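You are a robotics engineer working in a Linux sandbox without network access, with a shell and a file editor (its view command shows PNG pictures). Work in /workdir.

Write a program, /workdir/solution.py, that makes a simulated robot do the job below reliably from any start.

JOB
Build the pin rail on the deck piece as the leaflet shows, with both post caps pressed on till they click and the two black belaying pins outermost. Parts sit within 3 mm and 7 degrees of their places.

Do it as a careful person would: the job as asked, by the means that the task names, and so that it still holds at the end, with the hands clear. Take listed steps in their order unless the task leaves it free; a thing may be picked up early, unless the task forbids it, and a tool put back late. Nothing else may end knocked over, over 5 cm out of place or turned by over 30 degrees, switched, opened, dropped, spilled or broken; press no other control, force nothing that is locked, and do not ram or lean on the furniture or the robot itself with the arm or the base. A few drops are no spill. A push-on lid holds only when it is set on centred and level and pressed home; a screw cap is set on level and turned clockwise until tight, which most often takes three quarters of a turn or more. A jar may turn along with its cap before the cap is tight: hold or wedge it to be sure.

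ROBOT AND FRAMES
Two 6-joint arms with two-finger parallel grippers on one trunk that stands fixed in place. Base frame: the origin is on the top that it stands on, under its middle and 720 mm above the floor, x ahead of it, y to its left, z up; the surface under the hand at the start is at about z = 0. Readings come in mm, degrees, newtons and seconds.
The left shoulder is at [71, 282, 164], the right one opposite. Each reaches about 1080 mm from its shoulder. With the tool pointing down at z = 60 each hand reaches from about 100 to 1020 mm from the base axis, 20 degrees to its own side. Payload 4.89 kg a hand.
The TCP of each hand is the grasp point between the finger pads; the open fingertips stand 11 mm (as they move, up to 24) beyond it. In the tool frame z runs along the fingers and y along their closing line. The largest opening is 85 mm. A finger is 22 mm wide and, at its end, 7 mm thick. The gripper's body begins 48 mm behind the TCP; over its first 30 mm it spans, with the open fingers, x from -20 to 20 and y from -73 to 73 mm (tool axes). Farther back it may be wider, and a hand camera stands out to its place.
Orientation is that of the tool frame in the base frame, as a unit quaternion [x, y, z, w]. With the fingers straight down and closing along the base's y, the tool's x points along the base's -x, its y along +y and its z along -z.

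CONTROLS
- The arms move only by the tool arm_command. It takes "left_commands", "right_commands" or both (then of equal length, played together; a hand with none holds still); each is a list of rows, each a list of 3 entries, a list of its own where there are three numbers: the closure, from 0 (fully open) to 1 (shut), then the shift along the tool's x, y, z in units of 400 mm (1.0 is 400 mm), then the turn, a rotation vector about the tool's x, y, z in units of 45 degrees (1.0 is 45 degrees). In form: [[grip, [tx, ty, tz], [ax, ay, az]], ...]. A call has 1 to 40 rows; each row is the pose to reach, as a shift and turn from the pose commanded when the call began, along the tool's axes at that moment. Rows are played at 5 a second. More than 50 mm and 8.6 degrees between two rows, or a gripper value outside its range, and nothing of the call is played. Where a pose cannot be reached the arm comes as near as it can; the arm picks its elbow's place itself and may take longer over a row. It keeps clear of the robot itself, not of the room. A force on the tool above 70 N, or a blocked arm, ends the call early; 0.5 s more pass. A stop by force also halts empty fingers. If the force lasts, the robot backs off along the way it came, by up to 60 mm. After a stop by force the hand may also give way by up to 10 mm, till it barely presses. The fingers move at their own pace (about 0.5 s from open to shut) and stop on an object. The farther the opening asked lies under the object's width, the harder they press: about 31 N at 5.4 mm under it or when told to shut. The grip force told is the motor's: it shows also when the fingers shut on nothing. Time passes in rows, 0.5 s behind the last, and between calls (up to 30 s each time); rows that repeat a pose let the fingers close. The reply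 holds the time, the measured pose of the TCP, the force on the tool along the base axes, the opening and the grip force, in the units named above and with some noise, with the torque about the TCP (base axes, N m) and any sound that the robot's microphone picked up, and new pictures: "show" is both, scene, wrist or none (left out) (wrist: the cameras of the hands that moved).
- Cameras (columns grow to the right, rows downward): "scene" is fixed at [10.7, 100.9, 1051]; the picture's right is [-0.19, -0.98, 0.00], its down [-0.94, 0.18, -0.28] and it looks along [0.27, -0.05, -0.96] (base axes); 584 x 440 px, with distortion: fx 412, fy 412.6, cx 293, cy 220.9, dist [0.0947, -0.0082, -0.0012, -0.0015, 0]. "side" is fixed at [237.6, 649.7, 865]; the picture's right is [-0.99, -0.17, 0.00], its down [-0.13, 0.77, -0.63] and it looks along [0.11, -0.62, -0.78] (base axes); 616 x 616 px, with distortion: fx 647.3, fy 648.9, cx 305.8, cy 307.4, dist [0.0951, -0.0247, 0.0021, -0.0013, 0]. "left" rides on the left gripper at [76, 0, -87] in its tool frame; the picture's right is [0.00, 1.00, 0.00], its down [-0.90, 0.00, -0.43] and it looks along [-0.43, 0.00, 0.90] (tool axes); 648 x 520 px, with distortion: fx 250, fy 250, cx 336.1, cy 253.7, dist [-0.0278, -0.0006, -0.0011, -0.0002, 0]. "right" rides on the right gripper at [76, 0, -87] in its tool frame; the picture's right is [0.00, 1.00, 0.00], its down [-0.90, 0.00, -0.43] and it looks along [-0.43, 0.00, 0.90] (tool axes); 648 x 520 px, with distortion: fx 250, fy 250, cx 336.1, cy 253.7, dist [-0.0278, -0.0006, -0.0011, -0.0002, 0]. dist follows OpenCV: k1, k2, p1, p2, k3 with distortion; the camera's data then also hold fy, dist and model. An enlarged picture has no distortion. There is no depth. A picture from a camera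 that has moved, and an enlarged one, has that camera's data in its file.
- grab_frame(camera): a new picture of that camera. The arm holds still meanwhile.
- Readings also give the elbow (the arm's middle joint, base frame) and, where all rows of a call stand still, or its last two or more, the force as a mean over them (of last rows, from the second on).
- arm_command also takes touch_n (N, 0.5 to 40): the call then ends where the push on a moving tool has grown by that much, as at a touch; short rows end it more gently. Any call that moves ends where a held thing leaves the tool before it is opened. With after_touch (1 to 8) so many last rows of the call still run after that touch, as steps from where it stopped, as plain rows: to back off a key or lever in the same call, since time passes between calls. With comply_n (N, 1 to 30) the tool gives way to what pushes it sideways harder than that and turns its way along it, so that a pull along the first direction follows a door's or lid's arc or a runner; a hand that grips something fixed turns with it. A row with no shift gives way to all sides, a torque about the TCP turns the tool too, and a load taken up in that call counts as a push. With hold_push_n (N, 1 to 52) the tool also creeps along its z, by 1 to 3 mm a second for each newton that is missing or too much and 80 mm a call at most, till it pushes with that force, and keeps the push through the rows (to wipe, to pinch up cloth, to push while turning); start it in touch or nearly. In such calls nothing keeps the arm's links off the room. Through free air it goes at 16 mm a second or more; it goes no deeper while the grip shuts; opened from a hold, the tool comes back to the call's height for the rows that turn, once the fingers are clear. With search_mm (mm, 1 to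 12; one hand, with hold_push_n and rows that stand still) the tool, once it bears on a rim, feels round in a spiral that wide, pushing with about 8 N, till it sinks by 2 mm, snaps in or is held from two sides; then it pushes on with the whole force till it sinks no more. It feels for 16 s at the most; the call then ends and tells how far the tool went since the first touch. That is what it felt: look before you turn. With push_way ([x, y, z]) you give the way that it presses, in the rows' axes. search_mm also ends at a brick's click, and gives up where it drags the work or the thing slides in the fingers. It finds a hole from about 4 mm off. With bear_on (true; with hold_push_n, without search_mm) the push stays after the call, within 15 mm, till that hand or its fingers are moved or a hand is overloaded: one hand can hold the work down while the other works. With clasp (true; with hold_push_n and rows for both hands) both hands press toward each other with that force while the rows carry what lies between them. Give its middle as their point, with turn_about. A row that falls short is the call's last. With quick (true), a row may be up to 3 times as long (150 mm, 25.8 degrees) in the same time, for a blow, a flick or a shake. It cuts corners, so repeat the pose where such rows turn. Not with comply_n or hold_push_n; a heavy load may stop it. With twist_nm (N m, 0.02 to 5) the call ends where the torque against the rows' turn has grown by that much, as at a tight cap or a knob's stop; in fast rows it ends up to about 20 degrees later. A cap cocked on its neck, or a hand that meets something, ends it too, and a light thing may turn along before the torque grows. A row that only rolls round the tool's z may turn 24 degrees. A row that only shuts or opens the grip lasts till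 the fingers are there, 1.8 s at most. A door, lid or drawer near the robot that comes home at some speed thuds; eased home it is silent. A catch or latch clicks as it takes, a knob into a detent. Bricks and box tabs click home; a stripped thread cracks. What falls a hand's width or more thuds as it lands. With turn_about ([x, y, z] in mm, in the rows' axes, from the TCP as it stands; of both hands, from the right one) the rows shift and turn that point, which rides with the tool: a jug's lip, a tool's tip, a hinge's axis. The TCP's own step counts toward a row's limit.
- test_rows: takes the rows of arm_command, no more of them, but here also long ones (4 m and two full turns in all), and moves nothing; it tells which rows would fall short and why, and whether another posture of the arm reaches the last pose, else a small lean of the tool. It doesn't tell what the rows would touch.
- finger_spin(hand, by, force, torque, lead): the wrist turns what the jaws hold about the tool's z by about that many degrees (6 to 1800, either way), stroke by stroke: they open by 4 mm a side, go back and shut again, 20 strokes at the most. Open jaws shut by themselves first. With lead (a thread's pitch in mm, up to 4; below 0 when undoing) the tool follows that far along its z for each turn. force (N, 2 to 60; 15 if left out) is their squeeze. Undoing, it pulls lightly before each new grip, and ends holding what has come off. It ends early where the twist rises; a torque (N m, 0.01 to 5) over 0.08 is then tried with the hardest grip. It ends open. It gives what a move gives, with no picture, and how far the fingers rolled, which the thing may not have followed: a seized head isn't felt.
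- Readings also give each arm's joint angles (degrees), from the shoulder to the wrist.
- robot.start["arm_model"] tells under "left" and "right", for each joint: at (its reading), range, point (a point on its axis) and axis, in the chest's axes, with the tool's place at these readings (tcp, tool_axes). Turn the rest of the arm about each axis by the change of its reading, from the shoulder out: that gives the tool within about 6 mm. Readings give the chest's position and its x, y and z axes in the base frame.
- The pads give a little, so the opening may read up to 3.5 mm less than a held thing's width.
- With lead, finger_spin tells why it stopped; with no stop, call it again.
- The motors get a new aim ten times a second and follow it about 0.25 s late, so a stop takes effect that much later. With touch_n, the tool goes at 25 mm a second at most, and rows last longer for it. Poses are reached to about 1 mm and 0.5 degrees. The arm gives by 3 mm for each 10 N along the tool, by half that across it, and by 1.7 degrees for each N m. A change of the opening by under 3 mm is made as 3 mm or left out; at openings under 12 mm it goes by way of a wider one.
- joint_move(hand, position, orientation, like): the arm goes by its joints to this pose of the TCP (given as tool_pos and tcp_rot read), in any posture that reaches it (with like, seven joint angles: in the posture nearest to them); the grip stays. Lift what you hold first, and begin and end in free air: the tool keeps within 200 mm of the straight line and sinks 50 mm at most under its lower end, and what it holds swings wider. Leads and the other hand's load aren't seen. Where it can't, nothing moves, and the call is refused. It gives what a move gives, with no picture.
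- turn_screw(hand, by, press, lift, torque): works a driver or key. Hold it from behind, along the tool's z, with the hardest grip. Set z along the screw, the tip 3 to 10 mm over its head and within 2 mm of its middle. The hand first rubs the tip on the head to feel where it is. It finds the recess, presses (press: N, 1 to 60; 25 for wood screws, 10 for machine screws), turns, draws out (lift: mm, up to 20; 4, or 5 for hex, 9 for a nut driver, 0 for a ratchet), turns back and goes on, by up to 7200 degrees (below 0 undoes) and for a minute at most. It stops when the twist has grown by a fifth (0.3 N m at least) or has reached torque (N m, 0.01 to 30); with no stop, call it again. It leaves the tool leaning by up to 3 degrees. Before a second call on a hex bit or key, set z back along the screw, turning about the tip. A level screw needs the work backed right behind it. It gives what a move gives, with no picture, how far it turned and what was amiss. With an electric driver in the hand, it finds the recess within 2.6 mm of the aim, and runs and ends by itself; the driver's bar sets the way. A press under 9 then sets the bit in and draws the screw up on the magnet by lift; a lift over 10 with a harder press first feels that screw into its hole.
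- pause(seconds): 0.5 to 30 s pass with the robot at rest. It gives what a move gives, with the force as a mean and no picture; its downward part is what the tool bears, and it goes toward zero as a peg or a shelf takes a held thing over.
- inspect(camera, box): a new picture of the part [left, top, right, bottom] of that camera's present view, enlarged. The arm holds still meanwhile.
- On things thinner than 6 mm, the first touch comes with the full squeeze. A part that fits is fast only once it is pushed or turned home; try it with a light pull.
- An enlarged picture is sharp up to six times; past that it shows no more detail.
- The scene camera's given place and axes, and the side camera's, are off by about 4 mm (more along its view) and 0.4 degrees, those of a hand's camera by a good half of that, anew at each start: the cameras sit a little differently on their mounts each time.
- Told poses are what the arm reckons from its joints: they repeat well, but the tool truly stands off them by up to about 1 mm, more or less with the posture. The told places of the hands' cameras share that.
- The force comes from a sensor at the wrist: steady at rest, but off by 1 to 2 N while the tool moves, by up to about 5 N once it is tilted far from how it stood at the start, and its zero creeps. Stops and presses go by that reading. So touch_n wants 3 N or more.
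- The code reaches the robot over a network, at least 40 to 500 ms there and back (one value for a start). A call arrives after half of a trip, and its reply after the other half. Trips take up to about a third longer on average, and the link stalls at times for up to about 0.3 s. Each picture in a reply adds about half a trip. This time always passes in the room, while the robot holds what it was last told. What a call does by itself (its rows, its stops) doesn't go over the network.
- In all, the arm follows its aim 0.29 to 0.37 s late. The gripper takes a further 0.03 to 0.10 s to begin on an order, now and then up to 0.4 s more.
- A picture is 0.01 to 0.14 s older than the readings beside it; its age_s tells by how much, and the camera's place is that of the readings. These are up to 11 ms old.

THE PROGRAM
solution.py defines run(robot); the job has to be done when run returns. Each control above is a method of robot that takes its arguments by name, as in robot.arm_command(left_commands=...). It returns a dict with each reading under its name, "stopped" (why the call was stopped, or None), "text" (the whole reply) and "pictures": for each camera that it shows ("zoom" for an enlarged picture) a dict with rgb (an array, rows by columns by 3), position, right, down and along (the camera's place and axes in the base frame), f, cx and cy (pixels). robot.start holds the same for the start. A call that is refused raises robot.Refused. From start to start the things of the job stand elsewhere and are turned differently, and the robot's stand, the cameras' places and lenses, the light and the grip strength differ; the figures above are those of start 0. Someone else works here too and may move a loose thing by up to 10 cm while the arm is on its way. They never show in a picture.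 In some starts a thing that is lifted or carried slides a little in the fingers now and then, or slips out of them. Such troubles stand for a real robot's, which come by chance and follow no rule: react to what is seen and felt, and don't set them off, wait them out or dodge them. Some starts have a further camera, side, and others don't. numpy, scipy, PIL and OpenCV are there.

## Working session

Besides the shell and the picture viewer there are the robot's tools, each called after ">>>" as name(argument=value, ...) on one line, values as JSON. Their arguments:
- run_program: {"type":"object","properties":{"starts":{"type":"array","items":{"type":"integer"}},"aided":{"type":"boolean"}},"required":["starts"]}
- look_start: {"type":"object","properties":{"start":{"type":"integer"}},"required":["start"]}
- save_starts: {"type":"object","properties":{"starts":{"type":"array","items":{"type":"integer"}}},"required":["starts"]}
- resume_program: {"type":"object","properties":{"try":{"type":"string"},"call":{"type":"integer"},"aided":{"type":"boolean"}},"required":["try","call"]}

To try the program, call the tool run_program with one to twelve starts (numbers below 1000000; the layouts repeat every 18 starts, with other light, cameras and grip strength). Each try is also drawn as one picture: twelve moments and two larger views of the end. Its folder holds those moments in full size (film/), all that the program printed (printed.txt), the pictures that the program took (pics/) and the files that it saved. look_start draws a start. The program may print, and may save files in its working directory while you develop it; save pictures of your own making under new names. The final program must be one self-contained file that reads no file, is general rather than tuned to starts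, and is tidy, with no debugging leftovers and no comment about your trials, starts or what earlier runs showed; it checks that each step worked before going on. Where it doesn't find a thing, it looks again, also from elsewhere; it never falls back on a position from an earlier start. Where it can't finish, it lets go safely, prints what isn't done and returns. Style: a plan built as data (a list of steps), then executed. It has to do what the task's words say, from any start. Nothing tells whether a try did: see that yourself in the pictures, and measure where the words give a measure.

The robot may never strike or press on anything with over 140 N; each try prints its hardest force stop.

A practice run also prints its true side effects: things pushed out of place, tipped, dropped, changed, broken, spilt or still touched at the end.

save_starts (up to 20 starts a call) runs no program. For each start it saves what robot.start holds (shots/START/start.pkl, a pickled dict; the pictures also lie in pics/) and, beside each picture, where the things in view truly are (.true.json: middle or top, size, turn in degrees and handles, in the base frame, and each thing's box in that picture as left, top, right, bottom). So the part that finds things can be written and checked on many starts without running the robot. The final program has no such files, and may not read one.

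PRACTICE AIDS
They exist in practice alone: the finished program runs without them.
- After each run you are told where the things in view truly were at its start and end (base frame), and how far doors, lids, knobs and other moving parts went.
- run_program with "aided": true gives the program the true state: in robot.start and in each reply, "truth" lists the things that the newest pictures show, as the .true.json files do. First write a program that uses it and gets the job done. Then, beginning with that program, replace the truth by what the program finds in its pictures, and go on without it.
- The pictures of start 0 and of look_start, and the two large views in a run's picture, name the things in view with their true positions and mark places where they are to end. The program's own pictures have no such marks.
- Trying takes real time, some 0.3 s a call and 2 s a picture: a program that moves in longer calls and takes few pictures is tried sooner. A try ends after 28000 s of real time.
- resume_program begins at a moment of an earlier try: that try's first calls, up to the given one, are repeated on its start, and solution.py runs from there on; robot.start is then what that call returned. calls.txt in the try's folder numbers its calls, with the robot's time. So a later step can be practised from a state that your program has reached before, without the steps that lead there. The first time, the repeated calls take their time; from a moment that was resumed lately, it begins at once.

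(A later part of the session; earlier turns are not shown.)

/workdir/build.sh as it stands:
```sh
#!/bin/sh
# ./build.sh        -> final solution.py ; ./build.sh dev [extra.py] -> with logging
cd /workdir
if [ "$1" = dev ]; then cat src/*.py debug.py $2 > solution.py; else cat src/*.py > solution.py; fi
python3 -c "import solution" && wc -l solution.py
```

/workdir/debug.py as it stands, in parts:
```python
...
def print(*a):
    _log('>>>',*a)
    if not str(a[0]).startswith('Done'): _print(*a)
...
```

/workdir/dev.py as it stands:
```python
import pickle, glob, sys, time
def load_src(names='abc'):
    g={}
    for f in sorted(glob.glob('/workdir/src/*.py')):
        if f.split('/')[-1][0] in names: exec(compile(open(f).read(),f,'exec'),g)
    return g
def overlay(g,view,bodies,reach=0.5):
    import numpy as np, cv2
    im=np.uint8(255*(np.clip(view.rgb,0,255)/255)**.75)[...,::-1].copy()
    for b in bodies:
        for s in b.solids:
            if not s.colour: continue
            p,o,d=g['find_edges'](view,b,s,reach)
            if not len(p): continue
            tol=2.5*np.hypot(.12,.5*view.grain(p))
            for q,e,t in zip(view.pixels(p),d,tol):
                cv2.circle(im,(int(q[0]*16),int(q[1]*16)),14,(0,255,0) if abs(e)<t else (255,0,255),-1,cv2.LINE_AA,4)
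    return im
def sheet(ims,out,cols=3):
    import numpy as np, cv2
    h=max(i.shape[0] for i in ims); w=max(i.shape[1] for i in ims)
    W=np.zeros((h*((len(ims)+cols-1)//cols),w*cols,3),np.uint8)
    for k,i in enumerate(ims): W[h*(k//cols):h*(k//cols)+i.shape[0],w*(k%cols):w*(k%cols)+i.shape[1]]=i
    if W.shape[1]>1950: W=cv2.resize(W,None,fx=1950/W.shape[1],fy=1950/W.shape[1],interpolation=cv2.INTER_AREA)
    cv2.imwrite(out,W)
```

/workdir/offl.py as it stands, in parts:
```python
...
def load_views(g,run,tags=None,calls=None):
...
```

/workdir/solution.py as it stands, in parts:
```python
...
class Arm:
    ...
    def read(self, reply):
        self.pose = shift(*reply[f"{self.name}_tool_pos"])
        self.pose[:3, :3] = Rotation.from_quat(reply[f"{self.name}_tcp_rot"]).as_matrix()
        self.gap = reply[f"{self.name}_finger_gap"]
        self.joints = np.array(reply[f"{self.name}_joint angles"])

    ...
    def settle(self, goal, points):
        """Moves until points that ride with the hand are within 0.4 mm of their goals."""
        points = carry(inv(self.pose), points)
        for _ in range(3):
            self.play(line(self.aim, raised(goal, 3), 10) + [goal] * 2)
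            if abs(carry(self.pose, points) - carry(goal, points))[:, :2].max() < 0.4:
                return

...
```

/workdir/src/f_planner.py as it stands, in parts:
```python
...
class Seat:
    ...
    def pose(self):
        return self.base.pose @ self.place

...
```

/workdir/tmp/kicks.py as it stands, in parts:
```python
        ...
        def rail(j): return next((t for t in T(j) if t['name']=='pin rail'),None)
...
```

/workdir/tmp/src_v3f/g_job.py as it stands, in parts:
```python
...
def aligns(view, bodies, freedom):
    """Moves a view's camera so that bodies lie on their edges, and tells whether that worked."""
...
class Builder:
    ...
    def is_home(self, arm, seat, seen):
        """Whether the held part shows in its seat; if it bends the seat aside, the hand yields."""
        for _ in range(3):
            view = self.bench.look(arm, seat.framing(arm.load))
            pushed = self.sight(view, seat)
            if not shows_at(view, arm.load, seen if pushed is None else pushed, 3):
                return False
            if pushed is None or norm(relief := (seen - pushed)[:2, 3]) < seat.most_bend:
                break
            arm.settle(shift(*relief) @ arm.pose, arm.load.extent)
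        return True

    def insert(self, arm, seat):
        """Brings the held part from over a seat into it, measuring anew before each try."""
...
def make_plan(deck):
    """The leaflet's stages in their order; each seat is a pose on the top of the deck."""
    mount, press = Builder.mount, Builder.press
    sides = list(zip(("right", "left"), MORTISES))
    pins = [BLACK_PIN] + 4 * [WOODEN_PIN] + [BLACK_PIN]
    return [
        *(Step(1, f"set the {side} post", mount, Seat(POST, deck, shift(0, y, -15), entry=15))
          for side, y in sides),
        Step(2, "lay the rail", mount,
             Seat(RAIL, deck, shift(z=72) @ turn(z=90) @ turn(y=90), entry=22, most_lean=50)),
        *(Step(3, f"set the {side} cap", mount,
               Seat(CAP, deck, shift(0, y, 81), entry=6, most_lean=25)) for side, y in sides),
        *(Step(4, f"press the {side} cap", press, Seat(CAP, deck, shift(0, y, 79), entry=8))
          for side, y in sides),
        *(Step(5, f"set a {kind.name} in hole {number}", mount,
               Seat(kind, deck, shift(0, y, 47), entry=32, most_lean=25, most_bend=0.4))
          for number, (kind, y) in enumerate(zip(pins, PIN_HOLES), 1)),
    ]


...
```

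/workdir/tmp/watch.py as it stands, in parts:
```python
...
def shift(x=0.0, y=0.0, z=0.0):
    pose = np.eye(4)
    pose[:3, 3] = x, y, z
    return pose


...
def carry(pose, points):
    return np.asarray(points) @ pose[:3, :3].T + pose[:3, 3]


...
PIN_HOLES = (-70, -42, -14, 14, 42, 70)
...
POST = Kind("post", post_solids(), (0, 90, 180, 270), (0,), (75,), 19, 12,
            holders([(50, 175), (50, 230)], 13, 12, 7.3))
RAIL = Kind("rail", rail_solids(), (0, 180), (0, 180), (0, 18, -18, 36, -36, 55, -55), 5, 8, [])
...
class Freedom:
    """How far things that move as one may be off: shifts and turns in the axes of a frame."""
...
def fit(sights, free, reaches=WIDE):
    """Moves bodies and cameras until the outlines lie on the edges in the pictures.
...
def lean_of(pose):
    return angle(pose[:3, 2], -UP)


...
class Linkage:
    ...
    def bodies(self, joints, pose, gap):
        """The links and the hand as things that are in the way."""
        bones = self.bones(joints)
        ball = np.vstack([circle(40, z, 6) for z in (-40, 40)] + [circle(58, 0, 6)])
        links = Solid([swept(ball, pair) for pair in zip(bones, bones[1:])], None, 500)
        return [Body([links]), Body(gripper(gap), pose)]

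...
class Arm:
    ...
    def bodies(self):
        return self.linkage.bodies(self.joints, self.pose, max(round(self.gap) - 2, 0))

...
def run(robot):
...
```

```bash
cd /workdir && cat > tmp/sway.py <<'E'
import sys,glob,pickle,numpy as np
sys.path.insert(0,'/workdir')
from offl import *
from multiprocessing import Pool
g=load_src('abcdefg'); globals().update({k:v for k,v in g.items() if not k.startswith('__')})
def one(run):
    out=[]
    for v in load_views(g,run,tags=('held wooden','held black','seated wooden','seated black')):
        deck=v.fx[1]; firm=[p for p in v.parts if p.kind in(POST,RAIL)]; rail=[p for p in firm if p.kind is RAIL]
        H,gap=v.hand
        if H[2,3]>235 or not rail: continue
        hole=min((carry(deck.pose,(0,y,79)) for y in PIN_HOLES),key=lambda h:norm((h-v.bodies[0].centre)[:2])); frame=shift(*hole); start=v.pose
        def off():
            r=(start@inv(v.pose)@frame-frame)[:2,3]; v.pose=start; return r
        aligns(v,[deck]+firm,Freedom(frame,2,2,.7,.15,.15,.4)); aligns(v,rail,Freedom(frame,.5,.5,.01,.01,.01,.1)); a=off()
        q1=fit([(v,rail[0])],{v:Freedom(frame,2,2,.01,.01,.01,.3)}); r=off()
        q2=fit([(v,deck)],{v:Freedom(frame,2,.01,.01,.01,.01,.3)}); d=off()
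        out.append((run[-12:],v.n,'held' if v.tag.startswith('held') else 'home' if gap<14 else 'after',hole[1],a,r,d,q1,q2,lean_of(H),np.degrees(np.arctan2(H[1,0],H[0,0])),deck.pose[:2,3]))
    return out
if __name__=='__main__':
    runs=sorted(sum((glob.glob('/workdir/runs/'+a+'_*') for a in sys.argv[1:]),[]))
    with Pool(2) as p: R=p.map(one,runs,1)
    pickle.dump(R,open('/workdir/tmp/sway.pkl','wb'))
E
time OMP_NUM_THREADS=1 timeout 560 python3 tmp/sway.py 026 019 2>&1 | tail -5
cat > tmp/sway2.py <<'E'
import pickle,numpy as np
np.set_printoptions(precision=2,suppress=True,linewidth=200)
R=pickle.load(open('/workdir/tmp/sway.pkl','rb')); T=[]
for rows in R:
    for a,b,c in zip(rows,rows[1:],rows[2:]):
        if (a[2],b[2],c[2])==('held','home','after'):
            W=lambda r:np.r_[r[4]+r[11],r[5]+r[11],r[5][0]-r[6][0]]
            T.append(np.r_[W(b)-W(a),W(b)-W(c),a[5][0]-a[6][0],a[8],b[8],b[7],b[9],b[10]]); 
            if abs(T[-1][[0,4]]).max()>.5 or min(a[8],b[8])<.6: print(a[0],a[1],T[-1])
T=np.array(T); print(len(T)); print('cols: home-held(old xy, fixed xy, sway) home-after(...) abs qdeck qdeck qrail lean yaw'); print(T.mean(0)); print(T.std(0)); print(1.48*np.median(abs(T-np.median(T,0)),0))
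E
python3 tmp/sway2.py | tail -45 | cut -c1-200
```

```text
s/019_start4 238 [  0.42   0.05   0.45   0.03   0.01   0.07  -0.28   0.09  -0.31  -0.03   0.27   1.     0.27   1.     1.53 119.81]
s/019_start4 263 [  0.22  -0.27   0.22  -0.26   0.06   0.02  -0.17   0.01  -0.16  -0.2    0.27   1.     0.     0.97   0.32 119.73]
s/019_start4 285 [   0.03    0.05    0.14   -0.05    0.32    0.32    0.01    0.44   -0.09    0.04    0.42    0.96    0.13    0.94    0.57 -119.96]
s/019_start4 310 [ -0.28   0.19  -0.23   0.18  -0.49  -0.03  -0.11  -0.04  -0.13  -0.21   0.56   1.     0.     1.     0.55 119.86]
s/019_start4 336 [ -0.23   0.08  -0.23   0.1   -0.38  -0.02  -0.19  -0.03  -0.19  -0.02   0.3    1.     0.2    1.     0.75 120.24]
s/019_start4 359 [   0.09   -0.52    0.06   -0.04   -0.04    0.26    0.01    0.21    0.2    -0.18    0.08    1.      0.47    0.8     0.11 -120.23]
s/019_start8 259 [   0.03    0.48   -0.03    0.27   -0.37    0.26    0.83    0.23    0.73    0.13    0.86    1.      0.      1.      0.05 -119.86]
s/019_start8 281 [  -0.1     0.11   -0.08    0.04   -0.31    0.34    0.09    0.31    0.     -0.22    0.49    1.      0.      1.      0.41 -120.32]
s/019_start8 304 [  0.39  -0.09   0.38  -0.07   0.05   0.24  -0.06   0.21  -0.02   0.16   0.67   0.61   0.13   0.97   0.44 119.45]
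s/019_start8 327 [  0.27   0.05   0.42  -0.06   0.56   0.47  -0.49   0.5   -0.52   0.23   0.54   1.     0.2    0.95   0.28 120.1 ]
s/019_start8 359 [ -0.02  -0.27   0.    -0.22  -0.39   0.43  -0.01   0.42  -0.01  -0.06   0.95   1.     0.13   0.94   0.69 119.91]
s/019_start8 389 [   0.04    0.17    0.05   -0.18    0.21    0.06   -0.16    0.1    -0.14    0.32    0.23    0.98    0.13    1.      0.16 -120.1 ]
s/019_start9 228 [  -0.13   -0.13   -0.22   -0.36   -0.87    0.3    -0.61    0.23   -0.78   -0.37    0.76    1.      0.      0.94    0.57 -120.02]
s/019_start9 250 [  -0.47   -0.24   -0.47   -0.31   -0.39   -0.04   -0.47   -0.02   -0.47   -0.23   -0.02    1.      0.      1.      1.06 -120.52]
s/019_start9 278 [  -0.04   -0.24   -0.05   -0.76    0.12    0.16   -0.43    0.18   -0.92   -0.01   -0.37    1.      0.      1.      0.29 -120.23]
s/019_start9 331 [  -0.08   -1.04   -0.09   -0.13   -0.27    0.22   -0.31    0.18    0.55   -0.07    0.29    1.      0.07    1.      0.19 -119.94]
s/019_start9 359 [   0.18   -0.44    0.13   -0.04   -0.07    0.49   -0.1     0.46    0.46    0.02    0.06    1.      0.47    1.      0.1  -120.32]
/026_start48 709 [   0.49    0.09    0.55   -0.36    0.5    -0.07    0.38   -0.01   -0.13   -0.01    0.06    0.8     1.      1.      0.7  -119.61]
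/026_start48 921 [  -0.1     0.35    0.04    0.42   -0.37   -0.09    0.15    0.02    0.23   -0.01    0.96    0.5     1.      1.      0.9  -120.1 ]
/026_start56 270 [ -0.32   0.14  -0.3    0.12  -0.67   0.07  -0.18   0.04  -0.17  -0.02   0.82   1.     1.     1.     0.48 120.32]
/026_start56 323 [ -0.12   0.75  -1.25   1.19  -1.36  -0.34   0.95  -0.    -0.    -0.07   0.07   0.97   0.9    0.    60.37 -87.01]
/026_start56 382 [  0.04   0.05   0.03   0.06   3.81  -0.02   0.18  -0.04   0.18   0.16  -3.69   0.21   1.     0.88   0.92 119.64]
/026_start56 407 [   0.65   -0.04    0.84    0.13    0.53    0.27    0.4     0.36    0.35    0.16    0.04    0.9     1.      1.      0.3  -120.19]
/026_start56 645 [   0.      0.      0.      0.      0.      0.      0.      0.      0.      0.      0.      0.      0.      0.     44.78 -151.46]
/026_start57 452 [   0.     -0.      0.     -0.      0.      0.     -0.      0.     -0.      0.      0.      0.      0.      0.     61.11 -118.44]
/026_start57 531 [ -0.    -0.    -0.    -0.     0.    -0.     0.    -0.     0.     0.     0.     0.     0.     0.    10.13 179.77]
/026_start64 246 [  0.09  -0.16   0.1   -0.08   0.05  -0.17  -0.16  -0.15  -0.1    0.1    0.74   0.58   1.     0.98   0.64 120.61]
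/026_start64 293 [ -0.13   0.57  -0.04   0.54   0.58   0.14  -0.22   0.19  -0.25   0.23   0.03   0.86   1.     1.     0.22 120.16]
/026_start65 233 [  0.24   0.83   0.4    0.82   0.66   0.03   0.06   0.22  -0.06   0.49   0.24   1.     1.     1.     0.58 119.13]
/026_start65 330 [  0.49  -0.25   0.65  -0.28   1.01   3.2   -0.53   3.62  -0.97   3.82   0.57   0.8    1.     1.     0.95 119.83]
/026_start65 432 [  -0.     -0.     -0.     -0.      0.     -0.      0.     -0.      0.      0.      0.      0.      0.      0.     60.26 -118.42]
/026_start65 623 [   0.49   -0.18   -0.67   -0.51   -1.1     0.15   -0.12    0.     -0.      0.06    0.56    1.      0.95    0.     30.2  -179.06]
/026_start65 671 [  0.67   0.35   0.8    0.24   0.56   1.95   0.12   2.04  -0.27   0.81   0.29   0.76   0.68   0.95   0.89 120.32]
/026_start66 240 [ -0.34   0.08  -0.26   0.05  -0.8   -0.18  -0.28  -0.17  -0.28   0.03   1.12   1.     1.     0.98   0.78 119.96]
/026_start67 412 [  0.     0.     0.     0.     0.     0.     0.     0.     0.     0.     0.     0.     0.     0.    44.68 150.85]
/026_start68 440 [ -0.18   0.21  -0.14   0.21  -0.63   0.49   0.     0.53  -0.04  -0.03   0.49   1.     1.     1.     0.09 120.11]
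/026_start69 426 [ 0.   -0.    0.   -0.   -0.75  0.    0.    0.    0.    0.    0.75  0.27  0.    0.   60.42 60.25]
/026_start69 455 [  0.51  -0.07   0.49  -0.09   0.36   0.51  -0.12   0.5   -0.11  -0.17  -0.15   1.     1.     1.     0.38 119.88]
/026_start70 341 [ -0.42  -0.13  -0.35  -0.15  -0.85   0.38  -0.06   0.43  -0.09  -0.07   0.9    1.     1.     1.     0.31 120.1 ]
/026_start70 363 [   0.4    -0.02    0.47    0.17    0.65   -0.08    0.06   -0.04    0.12    0.06   -0.17    1.      1.      1.      0.1  -120.31]
154
cols: home-held(old xy, fixed xy, sway) home-after(...) abs qdeck qdeck qrail lean yaw
[ 0.05  0.01  0.07  0.   -0.01  0.09  0.01  0.11 -0.02  0.06  0.31  0.9   0.53  0.92  3.09  7.6 ]
[  0.23   0.34   0.27   0.3    0.53   0.35   0.35   0.38   0.35   0.39   0.48   0.23   0.46   0.24  11.15 121.67]
[0.22 0.27 0.24 0.24 0.33 0.18 0.26 0.18 0.23 0.14 0.42 0.   0.69 0.   0.33 1.87]
real	0m54.611s
user	1m39.507s
sys	0m1.776s
```

```bash
cd /workdir && python3 - <<'E'
p='src/g_job.py'; s=open(p).read()
assert s.count("arm.settle(shift(*relief) @ arm.pose, arm.load.extent)")==1 and s.count("most_bend=0.4")==1
s=s.replace("arm.settle(shift(*relief) @ arm.pose, arm.load.extent)","arm.settle(shift(*relief) @ arm.aim, arm.load.extent)").replace("most_bend=0.4","most_bend=0.35")
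open(p,'w').write(s)
E
diff -r src tmp/src_v3f; cp -r src tmp/src_v3g; ./build.sh dev
```

```text
diff -r src/g_job.py tmp/src_v3f/g_job.py
213c213
<             arm.settle(shift(*relief) @ arm.aim, arm.load.extent)
---
>             arm.settle(shift(*relief) @ arm.pose, arm.load.extent)
386c386
<                Seat(kind, deck, shift(0, y, 47), entry=32, most_lean=25, most_bend=0.35))
---
>                Seat(kind, deck, shift(0, y, 47), entry=32, most_lean=25, most_bend=0.4))
2090 solution.py
```

>>> run_program(starts=[212,213,214,215,216,217,218,219,220,221,222,223])

```text
start 212: the program ran to its end; ended at 647 s after 406 calls; force stops 0; side effects: none; picture: runs/045_start212/film.png
truly, at the start (base frame, mm): bitt post middle [390.0, 275.0, 60.0], turned -90.0 degrees; bitt post middle [390.0, 330.0, 60.0], turned -90.0 degrees; pin rail middle [219.0, 134.0, 16.0], turned -73.0 degrees; iron belaying pin middle [395.0, -130.0, 40.0], turned -90.0 degrees; wooden belaying pin middle [395.0, -75.0, 40.0], turned -90.0 degrees; wooden belaying pin middle [330.0, -75.0, 40.0], turned -90.0 degrees; wooden belaying pin middle [330.0, -130.0, 40.0], turned -90.0 degrees; wooden belaying pin middle [265.0, -130.0, 40.0], turned -90.0 degrees; iron belaying pin middle [265.0, -75.0, 40.0], turned -90.0 degrees; post cap middle [201.0, 334.0, 12.0], turned -120.0 degrees; post cap middle [277.0, 287.0, 21.0], turned -8.0 degrees; pin rail leaflet middle [622.0, -16.0, 133.0], turned -88.0 degrees; deck piece middle [330.0, 100.0, 22.0], turned -90.0 degrees
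truly, at the end (base frame, mm): bitt post middle [330.0, -4.0, 71.0], turned -90.0 degrees; bitt post middle [330.0, 204.0, 71.0], turned -90.0 degrees; pin rail middle [329.0, 99.0, 107.0], turned -90.0 degrees; iron belaying pin middle [329.0, 169.0, 113.0], turned -30.0 degrees; wooden belaying pin middle [329.0, 58.0, 113.0], turned -150.0 degrees; wooden belaying pin middle [329.0, 86.0, 113.0], turned -53.0 degrees; wooden belaying pin middle [329.0, 141.0, 113.0], turned -30.0 degrees; wooden belaying pin middle [329.0, 114.0, 113.0], turned -29.0 degrees; iron belaying pin middle [329.0, 30.0, 113.0], turned -30.0 degrees; post cap middle [330.0, 204.0, 126.0], turned 154.0 degrees; post cap middle [330.0, -4.0, 126.0], turned -6.0 degrees; pin rail leaflet middle [622.0, -16.0, 133.0], turned -88.0 degrees
The pin rail is built.

start 213: the program ran to its end; ended at 4940 s after 2550 calls; force stops 0; side effects: none; picture: runs/045_start213/film.png
truly, at the start (base frame, mm): bitt post middle [340.0, 225.0, 60.0], turned -90.0 degrees; bitt post middle [340.0, 280.0, 60.0], turned -90.0 degrees; pin rail middle [177.0, 200.0, 16.0], turned -94.0 degrees; iron belaying pin middle [345.0, -180.0, 40.0], turned -90.0 degrees; wooden belaying pin middle [345.0, -125.0, 40.0], turned -90.0 degrees; wooden belaying pin middle [280.0, -125.0, 40.0], turned -90.0 degrees; wooden belaying pin middle [280.0, -180.0, 40.0], turned -90.0 degrees; wooden belaying pin middle [215.0, -180.0, 40.0], turned -90.0 degrees; iron belaying pin middle [215.0, -125.0, 40.0], turned -90.0 degrees; post cap middle [154.0, -8.0, 12.0], turned -179.0 degrees; post cap middle [246.0, 322.0, 12.0], turned 41.0 degrees; pin rail leaflet middle [545.0, 85.0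, 133.0], turned -93.0 degrees; deck piece middle [280.0, 50.0, 22.0], turned -90.0 degrees; pin rail board middle [290.0, 50.0, 16.0], turned -90.0 degrees
truly, at the end (base frame, mm): bitt post middle [280.0, -54.0, 71.0], turned -89.0 degrees; bitt post middle [280.0, 153.0, 71.0], turned 180.0 degrees; pin rail middle [249.0, 38.0, 73.0], turned -69.0 degrees; iron belaying pin middle [228.0, 100.0, 45.0], turned 129.0 degrees; wooden belaying pin middle [280.0, -125.0, 40.0], turned 178.0 degrees; wooden belaying pin middle [255.0, 30.0, 83.0], turned -27.0 degrees; wooden belaying pin middle [237.0, 77.0, 58.0], turned -155.0 degrees; wooden belaying pin middle [369.0, 5.0, 15.0], turned 1.0 degrees; iron belaying pin middle [273.0, -16.0, 109.0], turned -121.0 degrees; post cap middle [203.0, 195.0, 19.0], turned -54.0 degrees; post cap middle [189.0, 55.0, 21.0], turned -101.0 degrees
ipped out of the fingers
Trouble with 'set the left cap': the cap was not between the fingers
Trouble with 'set a wooden pin in hole 5': the hand has no room for the wooden pin as it is held
Trouble with 'set a wooden pin in hole 2': the wooden pin has left its seat
Trouble with 'set a wooden pin in hole 4': the wooden pin has left its seat
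Trouble with 'set a wooden pin in hole 2': the hand has no room for the wooden pin as it is held
Trouble with 'set a wooden pin in hole 2': the wooden pin is not to be seen where it was
Trouble with 'set a wooden pin in hole 2': the wooden pin does not go into its seat
Trouble with 'set a wooden pin in hole 2': the wooden pin does not go into its seat
Trouble with 'set a wooden pin in hole 2': the wooden pin does not go into its seat
Trouble with 'set a wooden pin in hole 4': the wooden pin does not sit in its seat
Trouble with 'set a wooden pin in hole 4': the wooden pin is not to be seen where it was
Trouble with 'set a wooden pin in hole 4': the wooden pin is not to be seen where it was
Trouble with 'set a wooden pin in hole 4': the wooden pin was not between the fingers
Trouble with 'set a wooden pin in hole 4': the wooden pin slipped out of the fingers
Trouble with 'set the left post': the post has left its seat
Trouble with 'lay the rail': the rail has left its seat
Trouble with 'set the right cap': the cap has left its seat
Trouble with 'set the left cap': the cap has left its seat
Trouble with 'set a black pin in hole 1': the black pin has left its seat
Trouble with 'set a wooden pin in hole 3': the wooden pin has left its seat
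Trouble with 'set a wooden pin in hole 5': the wooden pin has left its seat
Trouble with 'set a black pin in hole 6': the black pin has left its seat
Trouble with 'set the left post': the post slipped out of the fingers
Trouble with 'set the left post': the post does not go into its seat
Trouble with 'lay the rail': the rail lies where no hand can take it
Trouble with 'lay the rail': the rail lies where no hand can take it
Trouble with 'lay the rail': the rail lies where no hand can take it
Trouble with 'lay the rail': the rail lies where no hand can take it
Trouble with 'lay the rail': the rail lies where no hand can take it
Not done: lay the rail, set the right cap, set the left cap, press the right cap, press the left cap, set a black pin in hole 1, set a wooden pin in hole 2, set a wooden pin in hole 3, set a wooden pin in hole 4, set a wooden pin in hole 5, set a black pin in hole 6

start 214: the program ran to its end; ended at 896 s after 544 calls; force stops 0; side effects: none; picture: runs/045_start214/film.png
truly, at the start (base frame, mm): bitt post middle [340.0, 225.0, 60.0], turned -90.0 degrees; bitt post middle [340.0, 280.0, 60.0], turned -90.0 degrees; pin rail middle [193.0, 50.0, 16.0], turned -90.0 degrees; iron belaying pin middle [345.0, -180.0, 40.0], turned -90.0 degrees; wooden belaying pin middle [345.0, -125.0, 40.0], turned -90.0 degrees; wooden belaying pin middle [280.0, -125.0, 40.0], turned -90.0 degrees; wooden belaying pin middle [280.0, -180.0, 40.0], turned -90.0 degrees; wooden belaying pin middle [215.0, -180.0, 40.0], turned -90.0 degrees; iron belaying pin middle [215.0, -125.0, 40.0], turned -90.0 degrees; post cap middle [182.0, 264.0, 21.0], turned -3.0 degrees; post cap middle [426.0, 312.0, 12.0], turned 80.0 degrees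; pin rail leaflet middle [569.0, 87.0, 133.0], turned -91.0 degrees; deck piece middle [280.0, 50.0, 22.0], turned -90.0 degrees
truly, at the end (base frame, mm): bitt post middle [280.0, -55.0, 71.0], turned -90.0 degrees; bitt post middle [280.0, 153.0, 71.0], turned -90.0 degrees; pin rail middle [281.0, 49.0, 107.0], turned -90.0 degrees; iron belaying pin middle [281.0, 120.0, 113.0], turned -150.0 degrees; wooden belaying pin middle [281.0, 8.0, 113.0], turned -106.0 degrees; wooden belaying pin middle [281.0, 35.0, 113.0], turned -90.0 degrees; wooden belaying pin middle [281.0, 91.0, 113.0], turned -31.0 degrees; wooden belaying pin middle [281.0, 63.0, 113.0], turned -61.0 degrees; iron belaying pin middle [280.0, -21.0, 113.0], turned 165.0 degrees; post cap middle [280.0, 153.0, 126.0], turned 27.0 degrees; post cap middle [280.0, -55.0, 126.0], turned 46.0 degrees
Trouble with 'set a wooden pin in hole 2': the hand has no room for the wooden pin as it is held
Trouble with 'set a wooden pin in hole 2': the wooden pin is not to be seen where it was
Trouble with 'set a wooden pin in hole 2': the right arm did not arrive (stopped in row 13 (left hand): the arm was blocked (arm near the other arm); the commanded pose is now the measured one)
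The pin rail is built.

start 215: the program ran to its end; ended at 929 s after 481 calls; force stops 0; side effects: none; picture: runs/045_start215/film.png
truly, at the start (base frame, mm): bitt post middle [290.0, 225.0, 60.0], turned -90.0 degrees; bitt post middle [290.0, 280.0, 60.0], turned -90.0 degrees; pin rail middle [101.0, 43.0, 11.0], turned 89.0 degrees; iron belaying pin middle [295.0, -180.0, 40.0], turned -90.0 degrees; wooden belaying pin middle [295.0, -125.0, 40.0], turned -90.0 degrees; wooden belaying pin middle [230.0, -125.0, 40.0], turned -90.0 degrees; wooden belaying pin middle [230.0, -180.0, 40.0], turned -90.0 degrees; wooden belaying pin middle [165.0, -180.0, 40.0], turned -90.0 degrees; iron belaying pin middle [165.0, -125.0, 40.0], turned -90.0 degrees; post cap middle [249.0, 307.0, 21.0], turned -45.0 degrees; post cap middle [116.0, 216.0, 21.0], turned 102.0 degrees; pin rail leaflet middle [505.0, 73.0, 133.0], turned -92.0 degrees
truly, at the end (base frame, mm): bitt post middle [230.0, -54.0, 71.0], turned -90.0 degrees; bitt post middle [230.0, 154.0, 71.0], turned 0.0 degrees; pin rail middle [231.0, 51.0, 107.0], turned 90.0 degrees; iron belaying pin middle [231.0, 121.0, 113.0], turned -29.0 degrees; wooden belaying pin middle [231.0, 9.0, 113.0], turned 0.0 degrees; wooden belaying pin middle [231.0, 37.0, 113.0], turned -90.0 degrees; wooden belaying pin middle [231.0, 93.0, 113.0], turned -116.0 degrees; wooden belaying pin middle [231.0, 65.0, 113.0], turned -30.0 degrees; iron belaying pin middle [231.0, -19.0, 113.0], turned -30.0 degrees; post cap middle [230.0, -54.0, 126.0], turned -42.0 degrees; post cap middle [230.0, 154.0, 126.0], turned 134.0 degrees
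Trouble with 'set the left post': the post slipped out of the fingers
Trouble with 'set the right cap': the cap slipped out of the fingers
Trouble with 'set the right cap': the cap slipped out of the fingers
The pin rail is built.

start 216: the program ran to its end; ended at 759 s after 418 calls; force stops 0; side effects: none; picture: runs/045_start216/film.png
truly, at the start (base frame, mm): bitt post middle [390.0, 175.0, 60.0], turned -90.0 degrees; bitt post middle [390.0, 230.0, 60.0], turned -90.0 degrees; pin rail middle [199.0, 226.0, 13.0], turned -105.0 degrees; iron belaying pin middle [395.0, -230.0, 40.0], turned -90.0 degrees; wooden belaying pin middle [395.0, -175.0, 40.0], turned -90.0 degrees; wooden belaying pin middle [330.0, -175.0, 40.0], turned -90.0 degrees; wooden belaying pin middle [330.0, -230.0, 40.0], turned -90.0 degrees; wooden belaying pin middle [265.0, -230.0, 40.0], turned -90.0 degrees; iron belaying pin middle [265.0, -175.0, 40.0], turned -90.0 degrees; post cap middle [313.0, 272.0, 12.0], turned -152.0 degrees; post cap middle [450.0, 243.0, 21.0], turned 130.0 degrees; pin rail leaflet middle [593.0, 20.0, 133.0], turned -90.0 degrees; deck piece middle [330.0, 0.0, 22.0], turned -90.0 degrees
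truly, at the end (base frame, mm): bitt post middle [330.0, -104.0, 71.0], turned -90.0 degrees; bitt post middle [330.0, 104.0, 71.0], turned -90.0 degrees; pin rail middle [330.0, 0.0, 107.0], turned -90.0 degrees; iron belaying pin middle [330.0, -70.0, 113.0], turned -30.0 degrees; wooden belaying pin middle [329.0, -42.0, 113.0], turned -30.0 degrees; wooden belaying pin middle [329.0, 14.0, 113.0], turned -90.0 degrees; wooden belaying pin middle [329.0, -14.0, 113.0], turned -150.0 degrees; wooden belaying pin middle [329.0, 42.0, 113.0], turned -31.0 degrees; iron belaying pin middle [329.0, 69.0, 113.0], turned -150.0 degrees; post cap middle [330.0, 104.0, 126.0], turned 119.0 degrees; post cap middle [330.0, -104.0, 126.0], turned 120.0 degrees
The pin rail is built.

start 217: the program ran to its end; ended at 569 s after 346 calls; force stops 0; side effects: none; picture: runs/045_start217/film.png
truly, at the start (base frame, mm): bitt post middle [390.0, 125.0, 60.0], turned -90.0 degrees; bitt post middle [390.0, 180.0, 60.0], turned -90.0 degrees; pin rail middle [243.0, -50.0, 16.0], turned -90.0 degrees; iron belaying pin middle [395.0, -280.0, 40.0], turned -90.0 degrees; wooden belaying pin middle [395.0, -225.0, 40.0], turned -90.0 degrees; wooden belaying pin middle [330.0, -225.0, 40.0], turned -90.0 degrees; wooden belaying pin middle [330.0, -280.0, 40.0], turned -90.0 degrees; wooden belaying pin middle [265.0, -280.0, 40.0], turned -90.0 degrees; iron belaying pin middle [265.0, -225.0, 40.0], turned -90.0 degrees; post cap middle [432.0, 176.0, 21.0], turned 145.0 degrees; post cap middle [256.0, 125.0, 21.0], turned 5.0 degrees; pin rail leaflet middle [593.0, -31.0, 133.0], turned -87.0 degrees; deck piece middle [330.0, -50.0,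 22.0], turned -90.0 degrees; pin rail board middle [340.0, -50.0, 16.0], turned -90.0 degrees
truly, at the end (base frame, mm): bitt post middle [330.0, -154.0, 71.0], turned -90.0 degrees; bitt post middle [330.0, 54.0, 71.0], turned -90.0 degrees; pin rail middle [330.0, -50.0, 107.0], turned -90.0 degrees; iron belaying pin middle [330.0, -120.0, 113.0], turned -150.0 degrees; wooden belaying pin middle [330.0, -92.0, 113.0], turned -149.0 degrees; wooden belaying pin middle [330.0, -8.0, 113.0], turned -89.0 degrees; wooden belaying pin middle [330.0, -63.0, 113.0], turned -149.0 degrees; wooden belaying pin middle [331.0, -36.0, 113.0], turned -149.0 degrees; iron belaying pin middle [330.0, 21.0, 113.0], turned -150.0 degrees; post cap middle [330.0, -154.0, 126.0], turned 138.0 degrees; post cap middle [330.0, 54.0, 126.0], turned 2.0 degrees; pin rail leaflet middle [593.0, -31.0, 133.0], turned -87.0 degrees
The pin rail is built.

start 218: the program ran to its end; ended at 724 s after 400 calls; force stops 0; side effects: none; picture: runs/045_start218/film.png
truly, at the start (base frame, mm): bitt post middle [390.0, 125.0, 60.0], turned -90.0 degrees; bitt post middle [390.0, 180.0, 60.0], turned -90.0 degrees; pin rail middle [202.0, -171.0, 13.0], turned -85.0 degrees; iron belaying pin middle [395.0, -280.0, 40.0], turned -90.0 degrees; wooden belaying pin middle [395.0, -225.0, 40.0], turned -90.0 degrees; wooden belaying pin middle [330.0, -225.0, 40.0], turned -90.0 degrees; wooden belaying pin middle [330.0, -280.0, 40.0], turned -90.0 degrees; wooden belaying pin middle [265.0, -280.0, 40.0], turned -90.0 degrees; iron belaying pin middle [265.0, -225.0, 40.0], turned -90.0 degrees; post cap middle [220.0, 142.0, 21.0], turned 147.0 degrees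; post cap middle [319.0, 205.0, 21.0], turned 45.0 degrees; pin rail leaflet middle [611.0, -38.0, 133.0], turned -92.0 degrees; deck piece middle [330.0, -50.0, 22.0], turned -90.0 degrees; pin rail board middle [340.0, -50.0, 16.0], turned -90.0 degrees
truly, at the end (base frame, mm): bitt post middle [331.0, -153.0, 71.0], turned -90.0 degrees; bitt post middle [331.0, 55.0, 71.0], turned -90.0 degrees; pin rail middle [331.0, -49.0, 107.0], turned -90.0 degrees; iron belaying pin middle [331.0, -119.0, 113.0], turned -30.0 degrees; wooden belaying pin middle [331.0, -91.0, 113.0], turned -30.0 degrees; wooden belaying pin middle [331.0, -7.0, 113.0], turned -89.0 degrees; wooden belaying pin middle [331.0, -63.0, 113.0], turned -150.0 degrees; wooden belaying pin middle [331.0, -35.0, 113.0], turned -150.0 degrees; iron belaying pin middle [331.0, 21.0, 113.0], turned -40.0 degrees; post cap middle [331.0, -153.0, 126.0], turned 148.0 degrees; post cap middle [331.0, 55.0, 126.0], turned 43.0 degrees; pin rail leaflet middle [611.0, -38.0, 133.0], turned -92.0 degrees
Trouble with 'set the right post': the post slipped out of the fingers
Trouble with 'set the left cap': the cap was not between the fingers
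The pin rail is built.

start 219: the program ran to its end; ended at 733 s after 415 calls; force stops 0; side effects: none; picture: runs/045_start219/film.png
truly, at the start (base frame, mm): bitt post middle [290.0, 175.0, 60.0], turned -90.0 degrees; bitt post middle [290.0, 230.0, 60.0], turned -90.0 degrees; pin rail middle [141.0, 90.0, 16.0], turned 88.0 degrees; iron belaying pin middle [295.0, -230.0, 40.0], turned -90.0 degrees; wooden belaying pin middle [295.0, -175.0, 40.0], turned -90.0 degrees; wooden belaying pin middle [230.0, -175.0, 40.0], turned -90.0 degrees; wooden belaying pin middle [230.0, -230.0, 40.0], turned -90.0 degrees; wooden belaying pin middle [165.0, -230.0, 40.0], turned -90.0 degrees; iron belaying pin middle [165.0, -175.0, 40.0], turned -90.0 degrees; post cap middle [225.0, 190.0, 21.0], turned 137.0 degrees; post cap middle [251.0, 274.0, 12.0], turned -141.0 degrees; pin rail leaflet middle [531.0, -27.0, 133.0], turned -91.0 degrees
truly, at the end (base frame, mm): bitt post middle [230.0, -104.0, 71.0], turned -90.0 degrees; bitt post middle [230.0, 104.0, 71.0], turned -90.0 degrees; pin rail middle [230.0, 0.0, 107.0], turned 90.0 degrees; iron belaying pin middle [230.0, 69.0, 113.0], turned -29.0 degrees; wooden belaying pin middle [230.0, -42.0, 113.0], turned -30.0 degrees; wooden belaying pin middle [230.0, -15.0, 113.0], turned -90.0 degrees; wooden belaying pin middle [230.0, 13.0, 113.0], turned -121.0 degrees; wooden belaying pin middle [230.0, 42.0, 113.0], turned 0.0 degrees; iron belaying pin middle [230.0, -71.0, 113.0], turned -150.0 degrees; post cap middle [230.0, -104.0, 126.0], turned 134.0 degrees; post cap middle [230.0, 104.0, 126.0], turned 133.0 degrees; pin rail leaflet middle [531.0, -27.0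, 133.0], turned -91.0 degrees
The pin rail is built.

start 220: the program ran to its end; ended at 632 s after 364 calls; force stops 0; side effects: none; picture: runs/045_start220/film.png
truly, at the start (base frame, mm): bitt post middle [390.0, 175.0, 60.0], turned -90.0 degrees; bitt post middle [390.0, 230.0, 60.0], turned -90.0 degrees; pin rail middle [202.0, 36.0, 15.0], turned 120.0 degrees; iron belaying pin middle [395.0, -230.0, 40.0], turned -90.0 degrees; wooden belaying pin middle [395.0, -175.0, 40.0], turned -90.0 degrees; wooden belaying pin middle [330.0, -175.0, 40.0], turned -90.0 degrees; wooden belaying pin middle [330.0, -230.0, 40.0], turned -90.0 degrees; wooden belaying pin middle [265.0, -230.0, 40.0], turned -90.0 degrees; iron belaying pin middle [265.0, -175.0, 40.0], turned -90.0 degrees; post cap middle [344.0, 274.0, 12.0], turned -67.0 degrees; post cap middle [337.0, 228.0, 21.0], turned 99.0 degrees; pin rail leaflet middle [613.0, -18.0, 133.0], turned -87.0 degrees; deck piece middle [330.0, 0.0, 22.0], turned -90.0 degrees; pin rail board middle [340.0, 0.0, 16.0], turned -90.0 degrees
truly, at the end (base frame, mm): bitt post middle [330.0, -103.0, 71.0], turned -90.0 degrees; bitt post middle [330.0, 105.0, 71.0], turned -90.0 degrees; pin rail middle [329.0, 0.0, 107.0], turned 90.0 degrees; iron belaying pin middle [329.0, -70.0, 113.0], turned -31.0 degrees; wooden belaying pin middle [329.0, -42.0, 113.0], turned -151.0 degrees; wooden belaying pin middle [329.0, 14.0, 113.0], turned -91.0 degrees; wooden belaying pin middle [329.0, -14.0, 113.0], turned -31.0 degrees; wooden belaying pin middle [329.0, 42.0, 113.0], turned -150.0 degrees; iron belaying pin middle [329.0, 70.0, 113.0], turned -150.0 degrees; post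 cap middle [330.0, 105.0, 126.0], turned -151.0 degrees; post cap middle [330.0, -103.0, 126.0], turned 94.0 degrees; pin rail leaflet middle [613.0, -18.0, 133.0], turned -87.0 degrees
The pin rail is built.

start 221: the program ran to its end; ended at 1108 s after 660 calls; force stops 0; side effects: none; picture: runs/045_start221/film.png
truly, at the start (base frame, mm): bitt post middle [390.0, 125.0, 60.0], turned -90.0 degrees; bitt post middle [390.0, 180.0, 60.0], turned -90.0 degrees; pin rail middle [211.0, -44.0, 16.0], turned 117.0 degrees; iron belaying pin middle [395.0, -280.0, 40.0], turned -90.0 degrees; wooden belaying pin middle [395.0, -225.0, 40.0], turned -90.0 degrees; wooden belaying pin middle [330.0, -225.0, 40.0], turned -90.0 degrees; wooden belaying pin middle [330.0, -280.0, 40.0], turned -90.0 degrees; wooden belaying pin middle [265.0, -280.0, 40.0], turned -90.0 degrees; iron belaying pin middle [265.0, -225.0, 40.0], turned -90.0 degrees; post cap middle [184.0, 201.0, 9.0], turned -102.0 degrees; post cap middle [258.0, 189.0, 21.0], turned -34.0 degrees; pin rail leaflet middle [593.0, -45.0, 133.0], turned -87.0 degrees; deck piece middle [330.0, -50.0, 22.0], turned -90.0 degrees; pin rail board middle [340.0, -50.0, 16.0], turned -90.0 degrees
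truly, at the end (base frame, mm): bitt post middle [330.0, -155.0, 71.0], turned -90.0 degrees; bitt post middle [330.0, 53.0, 71.0], turned -90.0 degrees; pin rail middle [329.0, -51.0, 107.0], turned 90.0 degrees; iron belaying pin middle [330.0, -121.0, 113.0], turned -150.0 degrees; wooden belaying pin middle [329.0, -93.0, 113.0], turned -30.0 degrees; wooden belaying pin middle [329.0, -9.0, 113.0], turned -91.0 degrees; wooden belaying pin middle [329.0, -65.0, 113.0], turned -31.0 degrees; wooden belaying pin middle [329.0, -37.0, 113.0], turned -30.0 degrees; iron belaying pin middle [329.0, 19.0, 113.0], turned -55.0 degrees; post cap middle [330.0, 53.0, 126.0], turned 164.0 degrees; post cap middle [330.0, -155.0, 126.0], turned -33.0 degrees; pin rail leaflet middle [593.0, -45.0, 133.0], turned -87.0 degrees
Trouble with 'lay the rail': the rail slipped out of the fingers
Trouble with 'set the left cap': the cap was not reached, as the fingers touched something
Trouble with 'set the left cap': the left arm did not arrive (stopped in row 3 (left hand): the held thing left the tool; the commanded pose is now the measured one)
Trouble with 'set the left cap': the right hand finds no free way
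Trouble with 'set the left cap': the cap is not to be seen where it was
The pin rail is built.

start 222: the program ran to its end; ended at 885 s after 539 calls; force stops 1, the hardest at 70 N; side effects: none; picture: runs/045_start222/film.png
truly, at the start (base frame, mm): bitt post middle [390.0, 175.0, 60.0], turned -90.0 degrees; bitt post middle [390.0, 230.0, 60.0], turned -90.0 degrees; pin rail middle [306.0, -268.0, 13.0], turned 180.0 degrees; iron belaying pin middle [395.0, -230.0, 40.0], turned -90.0 degrees; wooden belaying pin middle [395.0, -175.0, 40.0], turned -90.0 degrees; wooden belaying pin middle [330.0, -175.0, 40.0], turned -90.0 degrees; wooden belaying pin middle [330.0, -230.0, 40.0], turned -90.0 degrees; wooden belaying pin middle [265.0, -230.0, 40.0], turned -90.0 degrees; iron belaying pin middle [265.0, -175.0, 40.0], turned -90.0 degrees; post cap middle [485.0, 255.0, 10.0], turned -97.0 degrees; post cap middle [344.0, 253.0, 21.0], turned -45.0 degrees; pin rail leaflet middle [605.0, -25.0, 133.0], turned -97.0 degrees; deck piece middle [330.0, 0.0, 22.0], turned -90.0 degrees; pin rail board middle [340.0, 0.0, 16.0], turned -90.0 degrees
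truly, at the end (base frame, mm): bitt post middle [330.0, -104.0, 71.0], turned -90.0 degrees; bitt post middle [330.0, 104.0, 71.0], turned -90.0 degrees; pin rail middle [330.0, 0.0, 107.0], turned -90.0 degrees; iron belaying pin middle [330.0, -70.0, 113.0], turned -151.0 degrees; wooden belaying pin middle [330.0, -41.0, 113.0], turned 1.0 degrees; wooden belaying pin middle [330.0, 42.0, 113.0], turned -90.0 degrees; wooden belaying pin middle [330.0, -14.0, 113.0], turned -150.0 degrees; wooden belaying pin middle [330.0, 14.0, 113.0], turned -150.0 degrees; iron belaying pin middle [330.0, 71.0, 113.0], turned -30.0 degrees; post cap middle [330.0, 104.0, 126.0], turned -76.0 degrees; post cap middle [330.0, -104.0, 126.0], turned -46.0 degrees; pin rail leaflet middle [605.0, -25.0, 133.0], turned -97.0 degrees
Trouble with 'lay the rail': the right arm did not arrive (stopped in row 3 (right hand): the force on the tool passed its limit at 70 N (the readings are from after the stop); the commanded pose is now the measured one)
Trouble with 'lay the rail': the rail is not to be seen where it was
Trouble with 'lay the rail': the rail slipped out of the fingers
The pin rail is built.

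start 223: the program ran to its end; ended at 636 s after 386 calls; force stops 0; side effects: none; picture: runs/045_start223/film.png
truly, at the start (base frame, mm): bitt post middle [390.0, 275.0, 60.0], turned -90.0 degrees; bitt post middle [390.0, 330.0, 60.0], turned -90.0 degrees; pin rail middle [247.0, 309.0, 16.0], turned 89.0 degrees; iron belaying pin middle [395.0, -130.0, 40.0], turned -90.0 degrees; wooden belaying pin middle [395.0, -75.0, 40.0], turned -90.0 degrees; wooden belaying pin middle [330.0, -75.0, 40.0], turned -90.0 degrees; wooden belaying pin middle [330.0, -130.0, 40.0], turned -90.0 degrees; wooden belaying pin middle [265.0, -130.0, 40.0], turned -90.0 degrees; iron belaying pin middle [265.0, -75.0, 40.0], turned -90.0 degrees; post cap middle [300.0, 275.0, 21.0], turned -90.0 degrees; post cap middle [307.0, 392.0, 9.0], turned -124.0 degrees; pin rail leaflet middle [612.0, 137.0, 133.0], turned -90.0 degrees; deck piece middle [330.0, 100.0, 22.0], turned -90.0 degrees; pin rail board middle [340.0, 100.0, 16.0], turned -90.0 degrees
truly, at the end (base frame, mm): bitt post middle [330.0, -4.0, 71.0], turned -90.0 degrees; bitt post middle [330.0, 204.0, 71.0], turned -90.0 degrees; pin rail middle [330.0, 99.0, 107.0], turned 90.0 degrees; iron belaying pin middle [330.0, 169.0, 113.0], turned -150.0 degrees; wooden belaying pin middle [330.0, 58.0, 113.0], turned -31.0 degrees; wooden belaying pin middle [331.0, 85.0, 113.0], turned -90.0 degrees; wooden belaying pin middle [330.0, 141.0, 113.0], turned -30.0 degrees; wooden belaying pin middle [330.0, 113.0, 113.0], turned -65.0 degrees; iron belaying pin middle [330.0, 29.0, 113.0], turned -30.0 degrees; post cap middle [330.0, -4.0, 126.0], turned -61.0 degrees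; post cap middle [330.0, 204.0, 126.0], turned 119.0 degrees; pin rail leaflet middle [612.0, 137.0, 133.0], turned -90.0 degrees
The pin rail is built.
```

```bash
cd /workdir && ./build.sh
```

```text
1984 solution.py
```

```bash
cd /workdir; cat lg.py | head -30; grep '>>>' runs/045_start213/log.txt | head -24 | cut -c1-150; grep '>>>' runs/045_start222/log.txt | head -7 | cut -c1-150;  grep '>>> Tr' runs/045_start214/log.txt runs/045_start221/log.txt | cut -c9-170
```

```text
"""lg.py run a b : log lines of calls a..b ; lg.py run moves : truth changes"""
import sys,re,pickle,numpy as np
run='runs/'+sys.argv[1]
if sys.argv[2]=='moves':
    R=pickle.load(open(run+'/replies.pkl','rb')); known=[]
    a,b=(int(sys.argv[3]),int(sys.argv[4])) if len(sys.argv)>3 else (1,1e9)
    for n,r in enumerate(R):
        if not isinstance(r,dict): continue
        for t in r.get('truth') or []:
            if 'centre' not in t: continue
            c=np.array(t['centre'])
            if not any(k==t['name'] and np.linalg.norm(c-p)<2.5 for k,p in known):
                known.append((t['name'],c))
                if a<=n<=b: print(n,round(r.get('clock',0)),t['name'],c,'yaw',t['yaw'],'tilt',t['tilt'])
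else:
    a,b=int(sys.argv[2]),int(sys.argv[3]); k=0
    for l in open(run+'/log.txt'):
        m=re.match(r'\[(\d+) ',l)
        if m and a<=int(m[1])<=b and (len(sys.argv)<5 or re.search(sys.argv[4],l)):
            print(re.sub(r' +',' ',l.rstrip())[:210]); k+=1
            if k>120: break
[73 110s] >>> Done: set the right post
[94 141s] >>> Done: set the left post
[115 175s] >>> Done: lay the rail
[125 192s] >>> Trouble with 'set the right cap': the cap slipped out of the fingers
[205 316s] >>> Done: set the right cap
[309 507s] >>> Trouble with 'set the left cap': the cap was not between the fingers
[380 630s] >>> Done: set the left cap
[393 648s] >>> Done: press the right cap
[408 671s] >>> Done: press the left cap
[431 710s] >>> Done: set a black pin in hole 1
[457 757s] >>> Done: set a wooden pin in hole 2
[482 803s] >>> Done: set a wooden pin in hole 3
[510 848s] >>> Done: set a wooden pin in hole 4
[529 879s] >>> Trouble with 'set a wooden pin in hole 5': the hand has no room for the wooden pin as it is held
[717 1282s] >>> Done: set a wooden pin in hole 5
[751 1337s] >>> Done: set a black pin in hole 6
[768 1371s] >>> Trouble with 'set a wooden pin in hole 2': the wooden pin has left its seat
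[776 1383s] >>> Trouble with 'set a wooden pin in hole 4': the wooden pin has left its seat
[950 1671s] >>> Trouble with 'set a wooden pin in hole 2': the hand has no room for the wooden pin as it is held
[976 1719s] >>> Trouble with 'set a wooden pin in hole 2': the wooden pin is not to be seen where it was
[1181 2053s] >>> Trouble with 'set a wooden pin in hole 2': the wooden pin does not go into its seat
[1294 2275s] >>> Trouble with 'set a wooden pin in hole 2': the wooden pin does not go into its seat
[1404 2489s] >>> Trouble with 'set a wooden pin in hole 2': the wooden pin does not go into its seat
[1468 2616s] >>> Trouble with 'set a wooden pin in hole 4': the wooden pin does not sit in its seat
[82 136s] >>> Done: set the right post
[105 171s] >>> Done: set the left post
[132 205s] >>> Trouble with 'lay the rail': the right arm did not arrive (stopped in row 3 (right hand): the force on the tool passed its limit at 70 
[155 232s] >>> Trouble with 'lay the rail': the rail is not to be seen where it was
[233 366s] >>> Trouble with 'lay the rail': the rail slipped out of the fingers
[277 439s] >>> Done: lay the rail
[303 479s] >>> Done: set the right cap
_start214/log.txt:[242 381s] >>> Trouble with 'set a wooden pin in hole 2': the hand has no room for the wooden pin as it is held
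_start214/log.txt:[293 461s] >>> Trouble with 'set a wooden pin in hole 2': the wooden pin is not to be seen where it was
_start214/log.txt:[386 613s] >>> Trouble with 'set a wooden pin in hole 2': the right arm did not arrive (stopped in row 13 (left hand): the arm was blocked (arm 
_start221/log.txt:[107 171s] >>> Trouble with 'lay the rail': the rail slipped out of the fingers
_start221/log.txt:[257 412s] >>> Trouble with 'set the left cap': the cap was not reached, as the fingers touched something
_start221/log.txt:[286 471s] >>> Trouble with 'set the left cap': the left arm did not arrive (stopped in row 3 (left hand): the held thing left the tool; the com
_start221/log.txt:[301 494s] >>> Trouble with 'set the left cap': the right hand finds no free way
_start221/log.txt:[317 522s] >>> Trouble with 'set the left cap': the cap is not to be seen where it was
```

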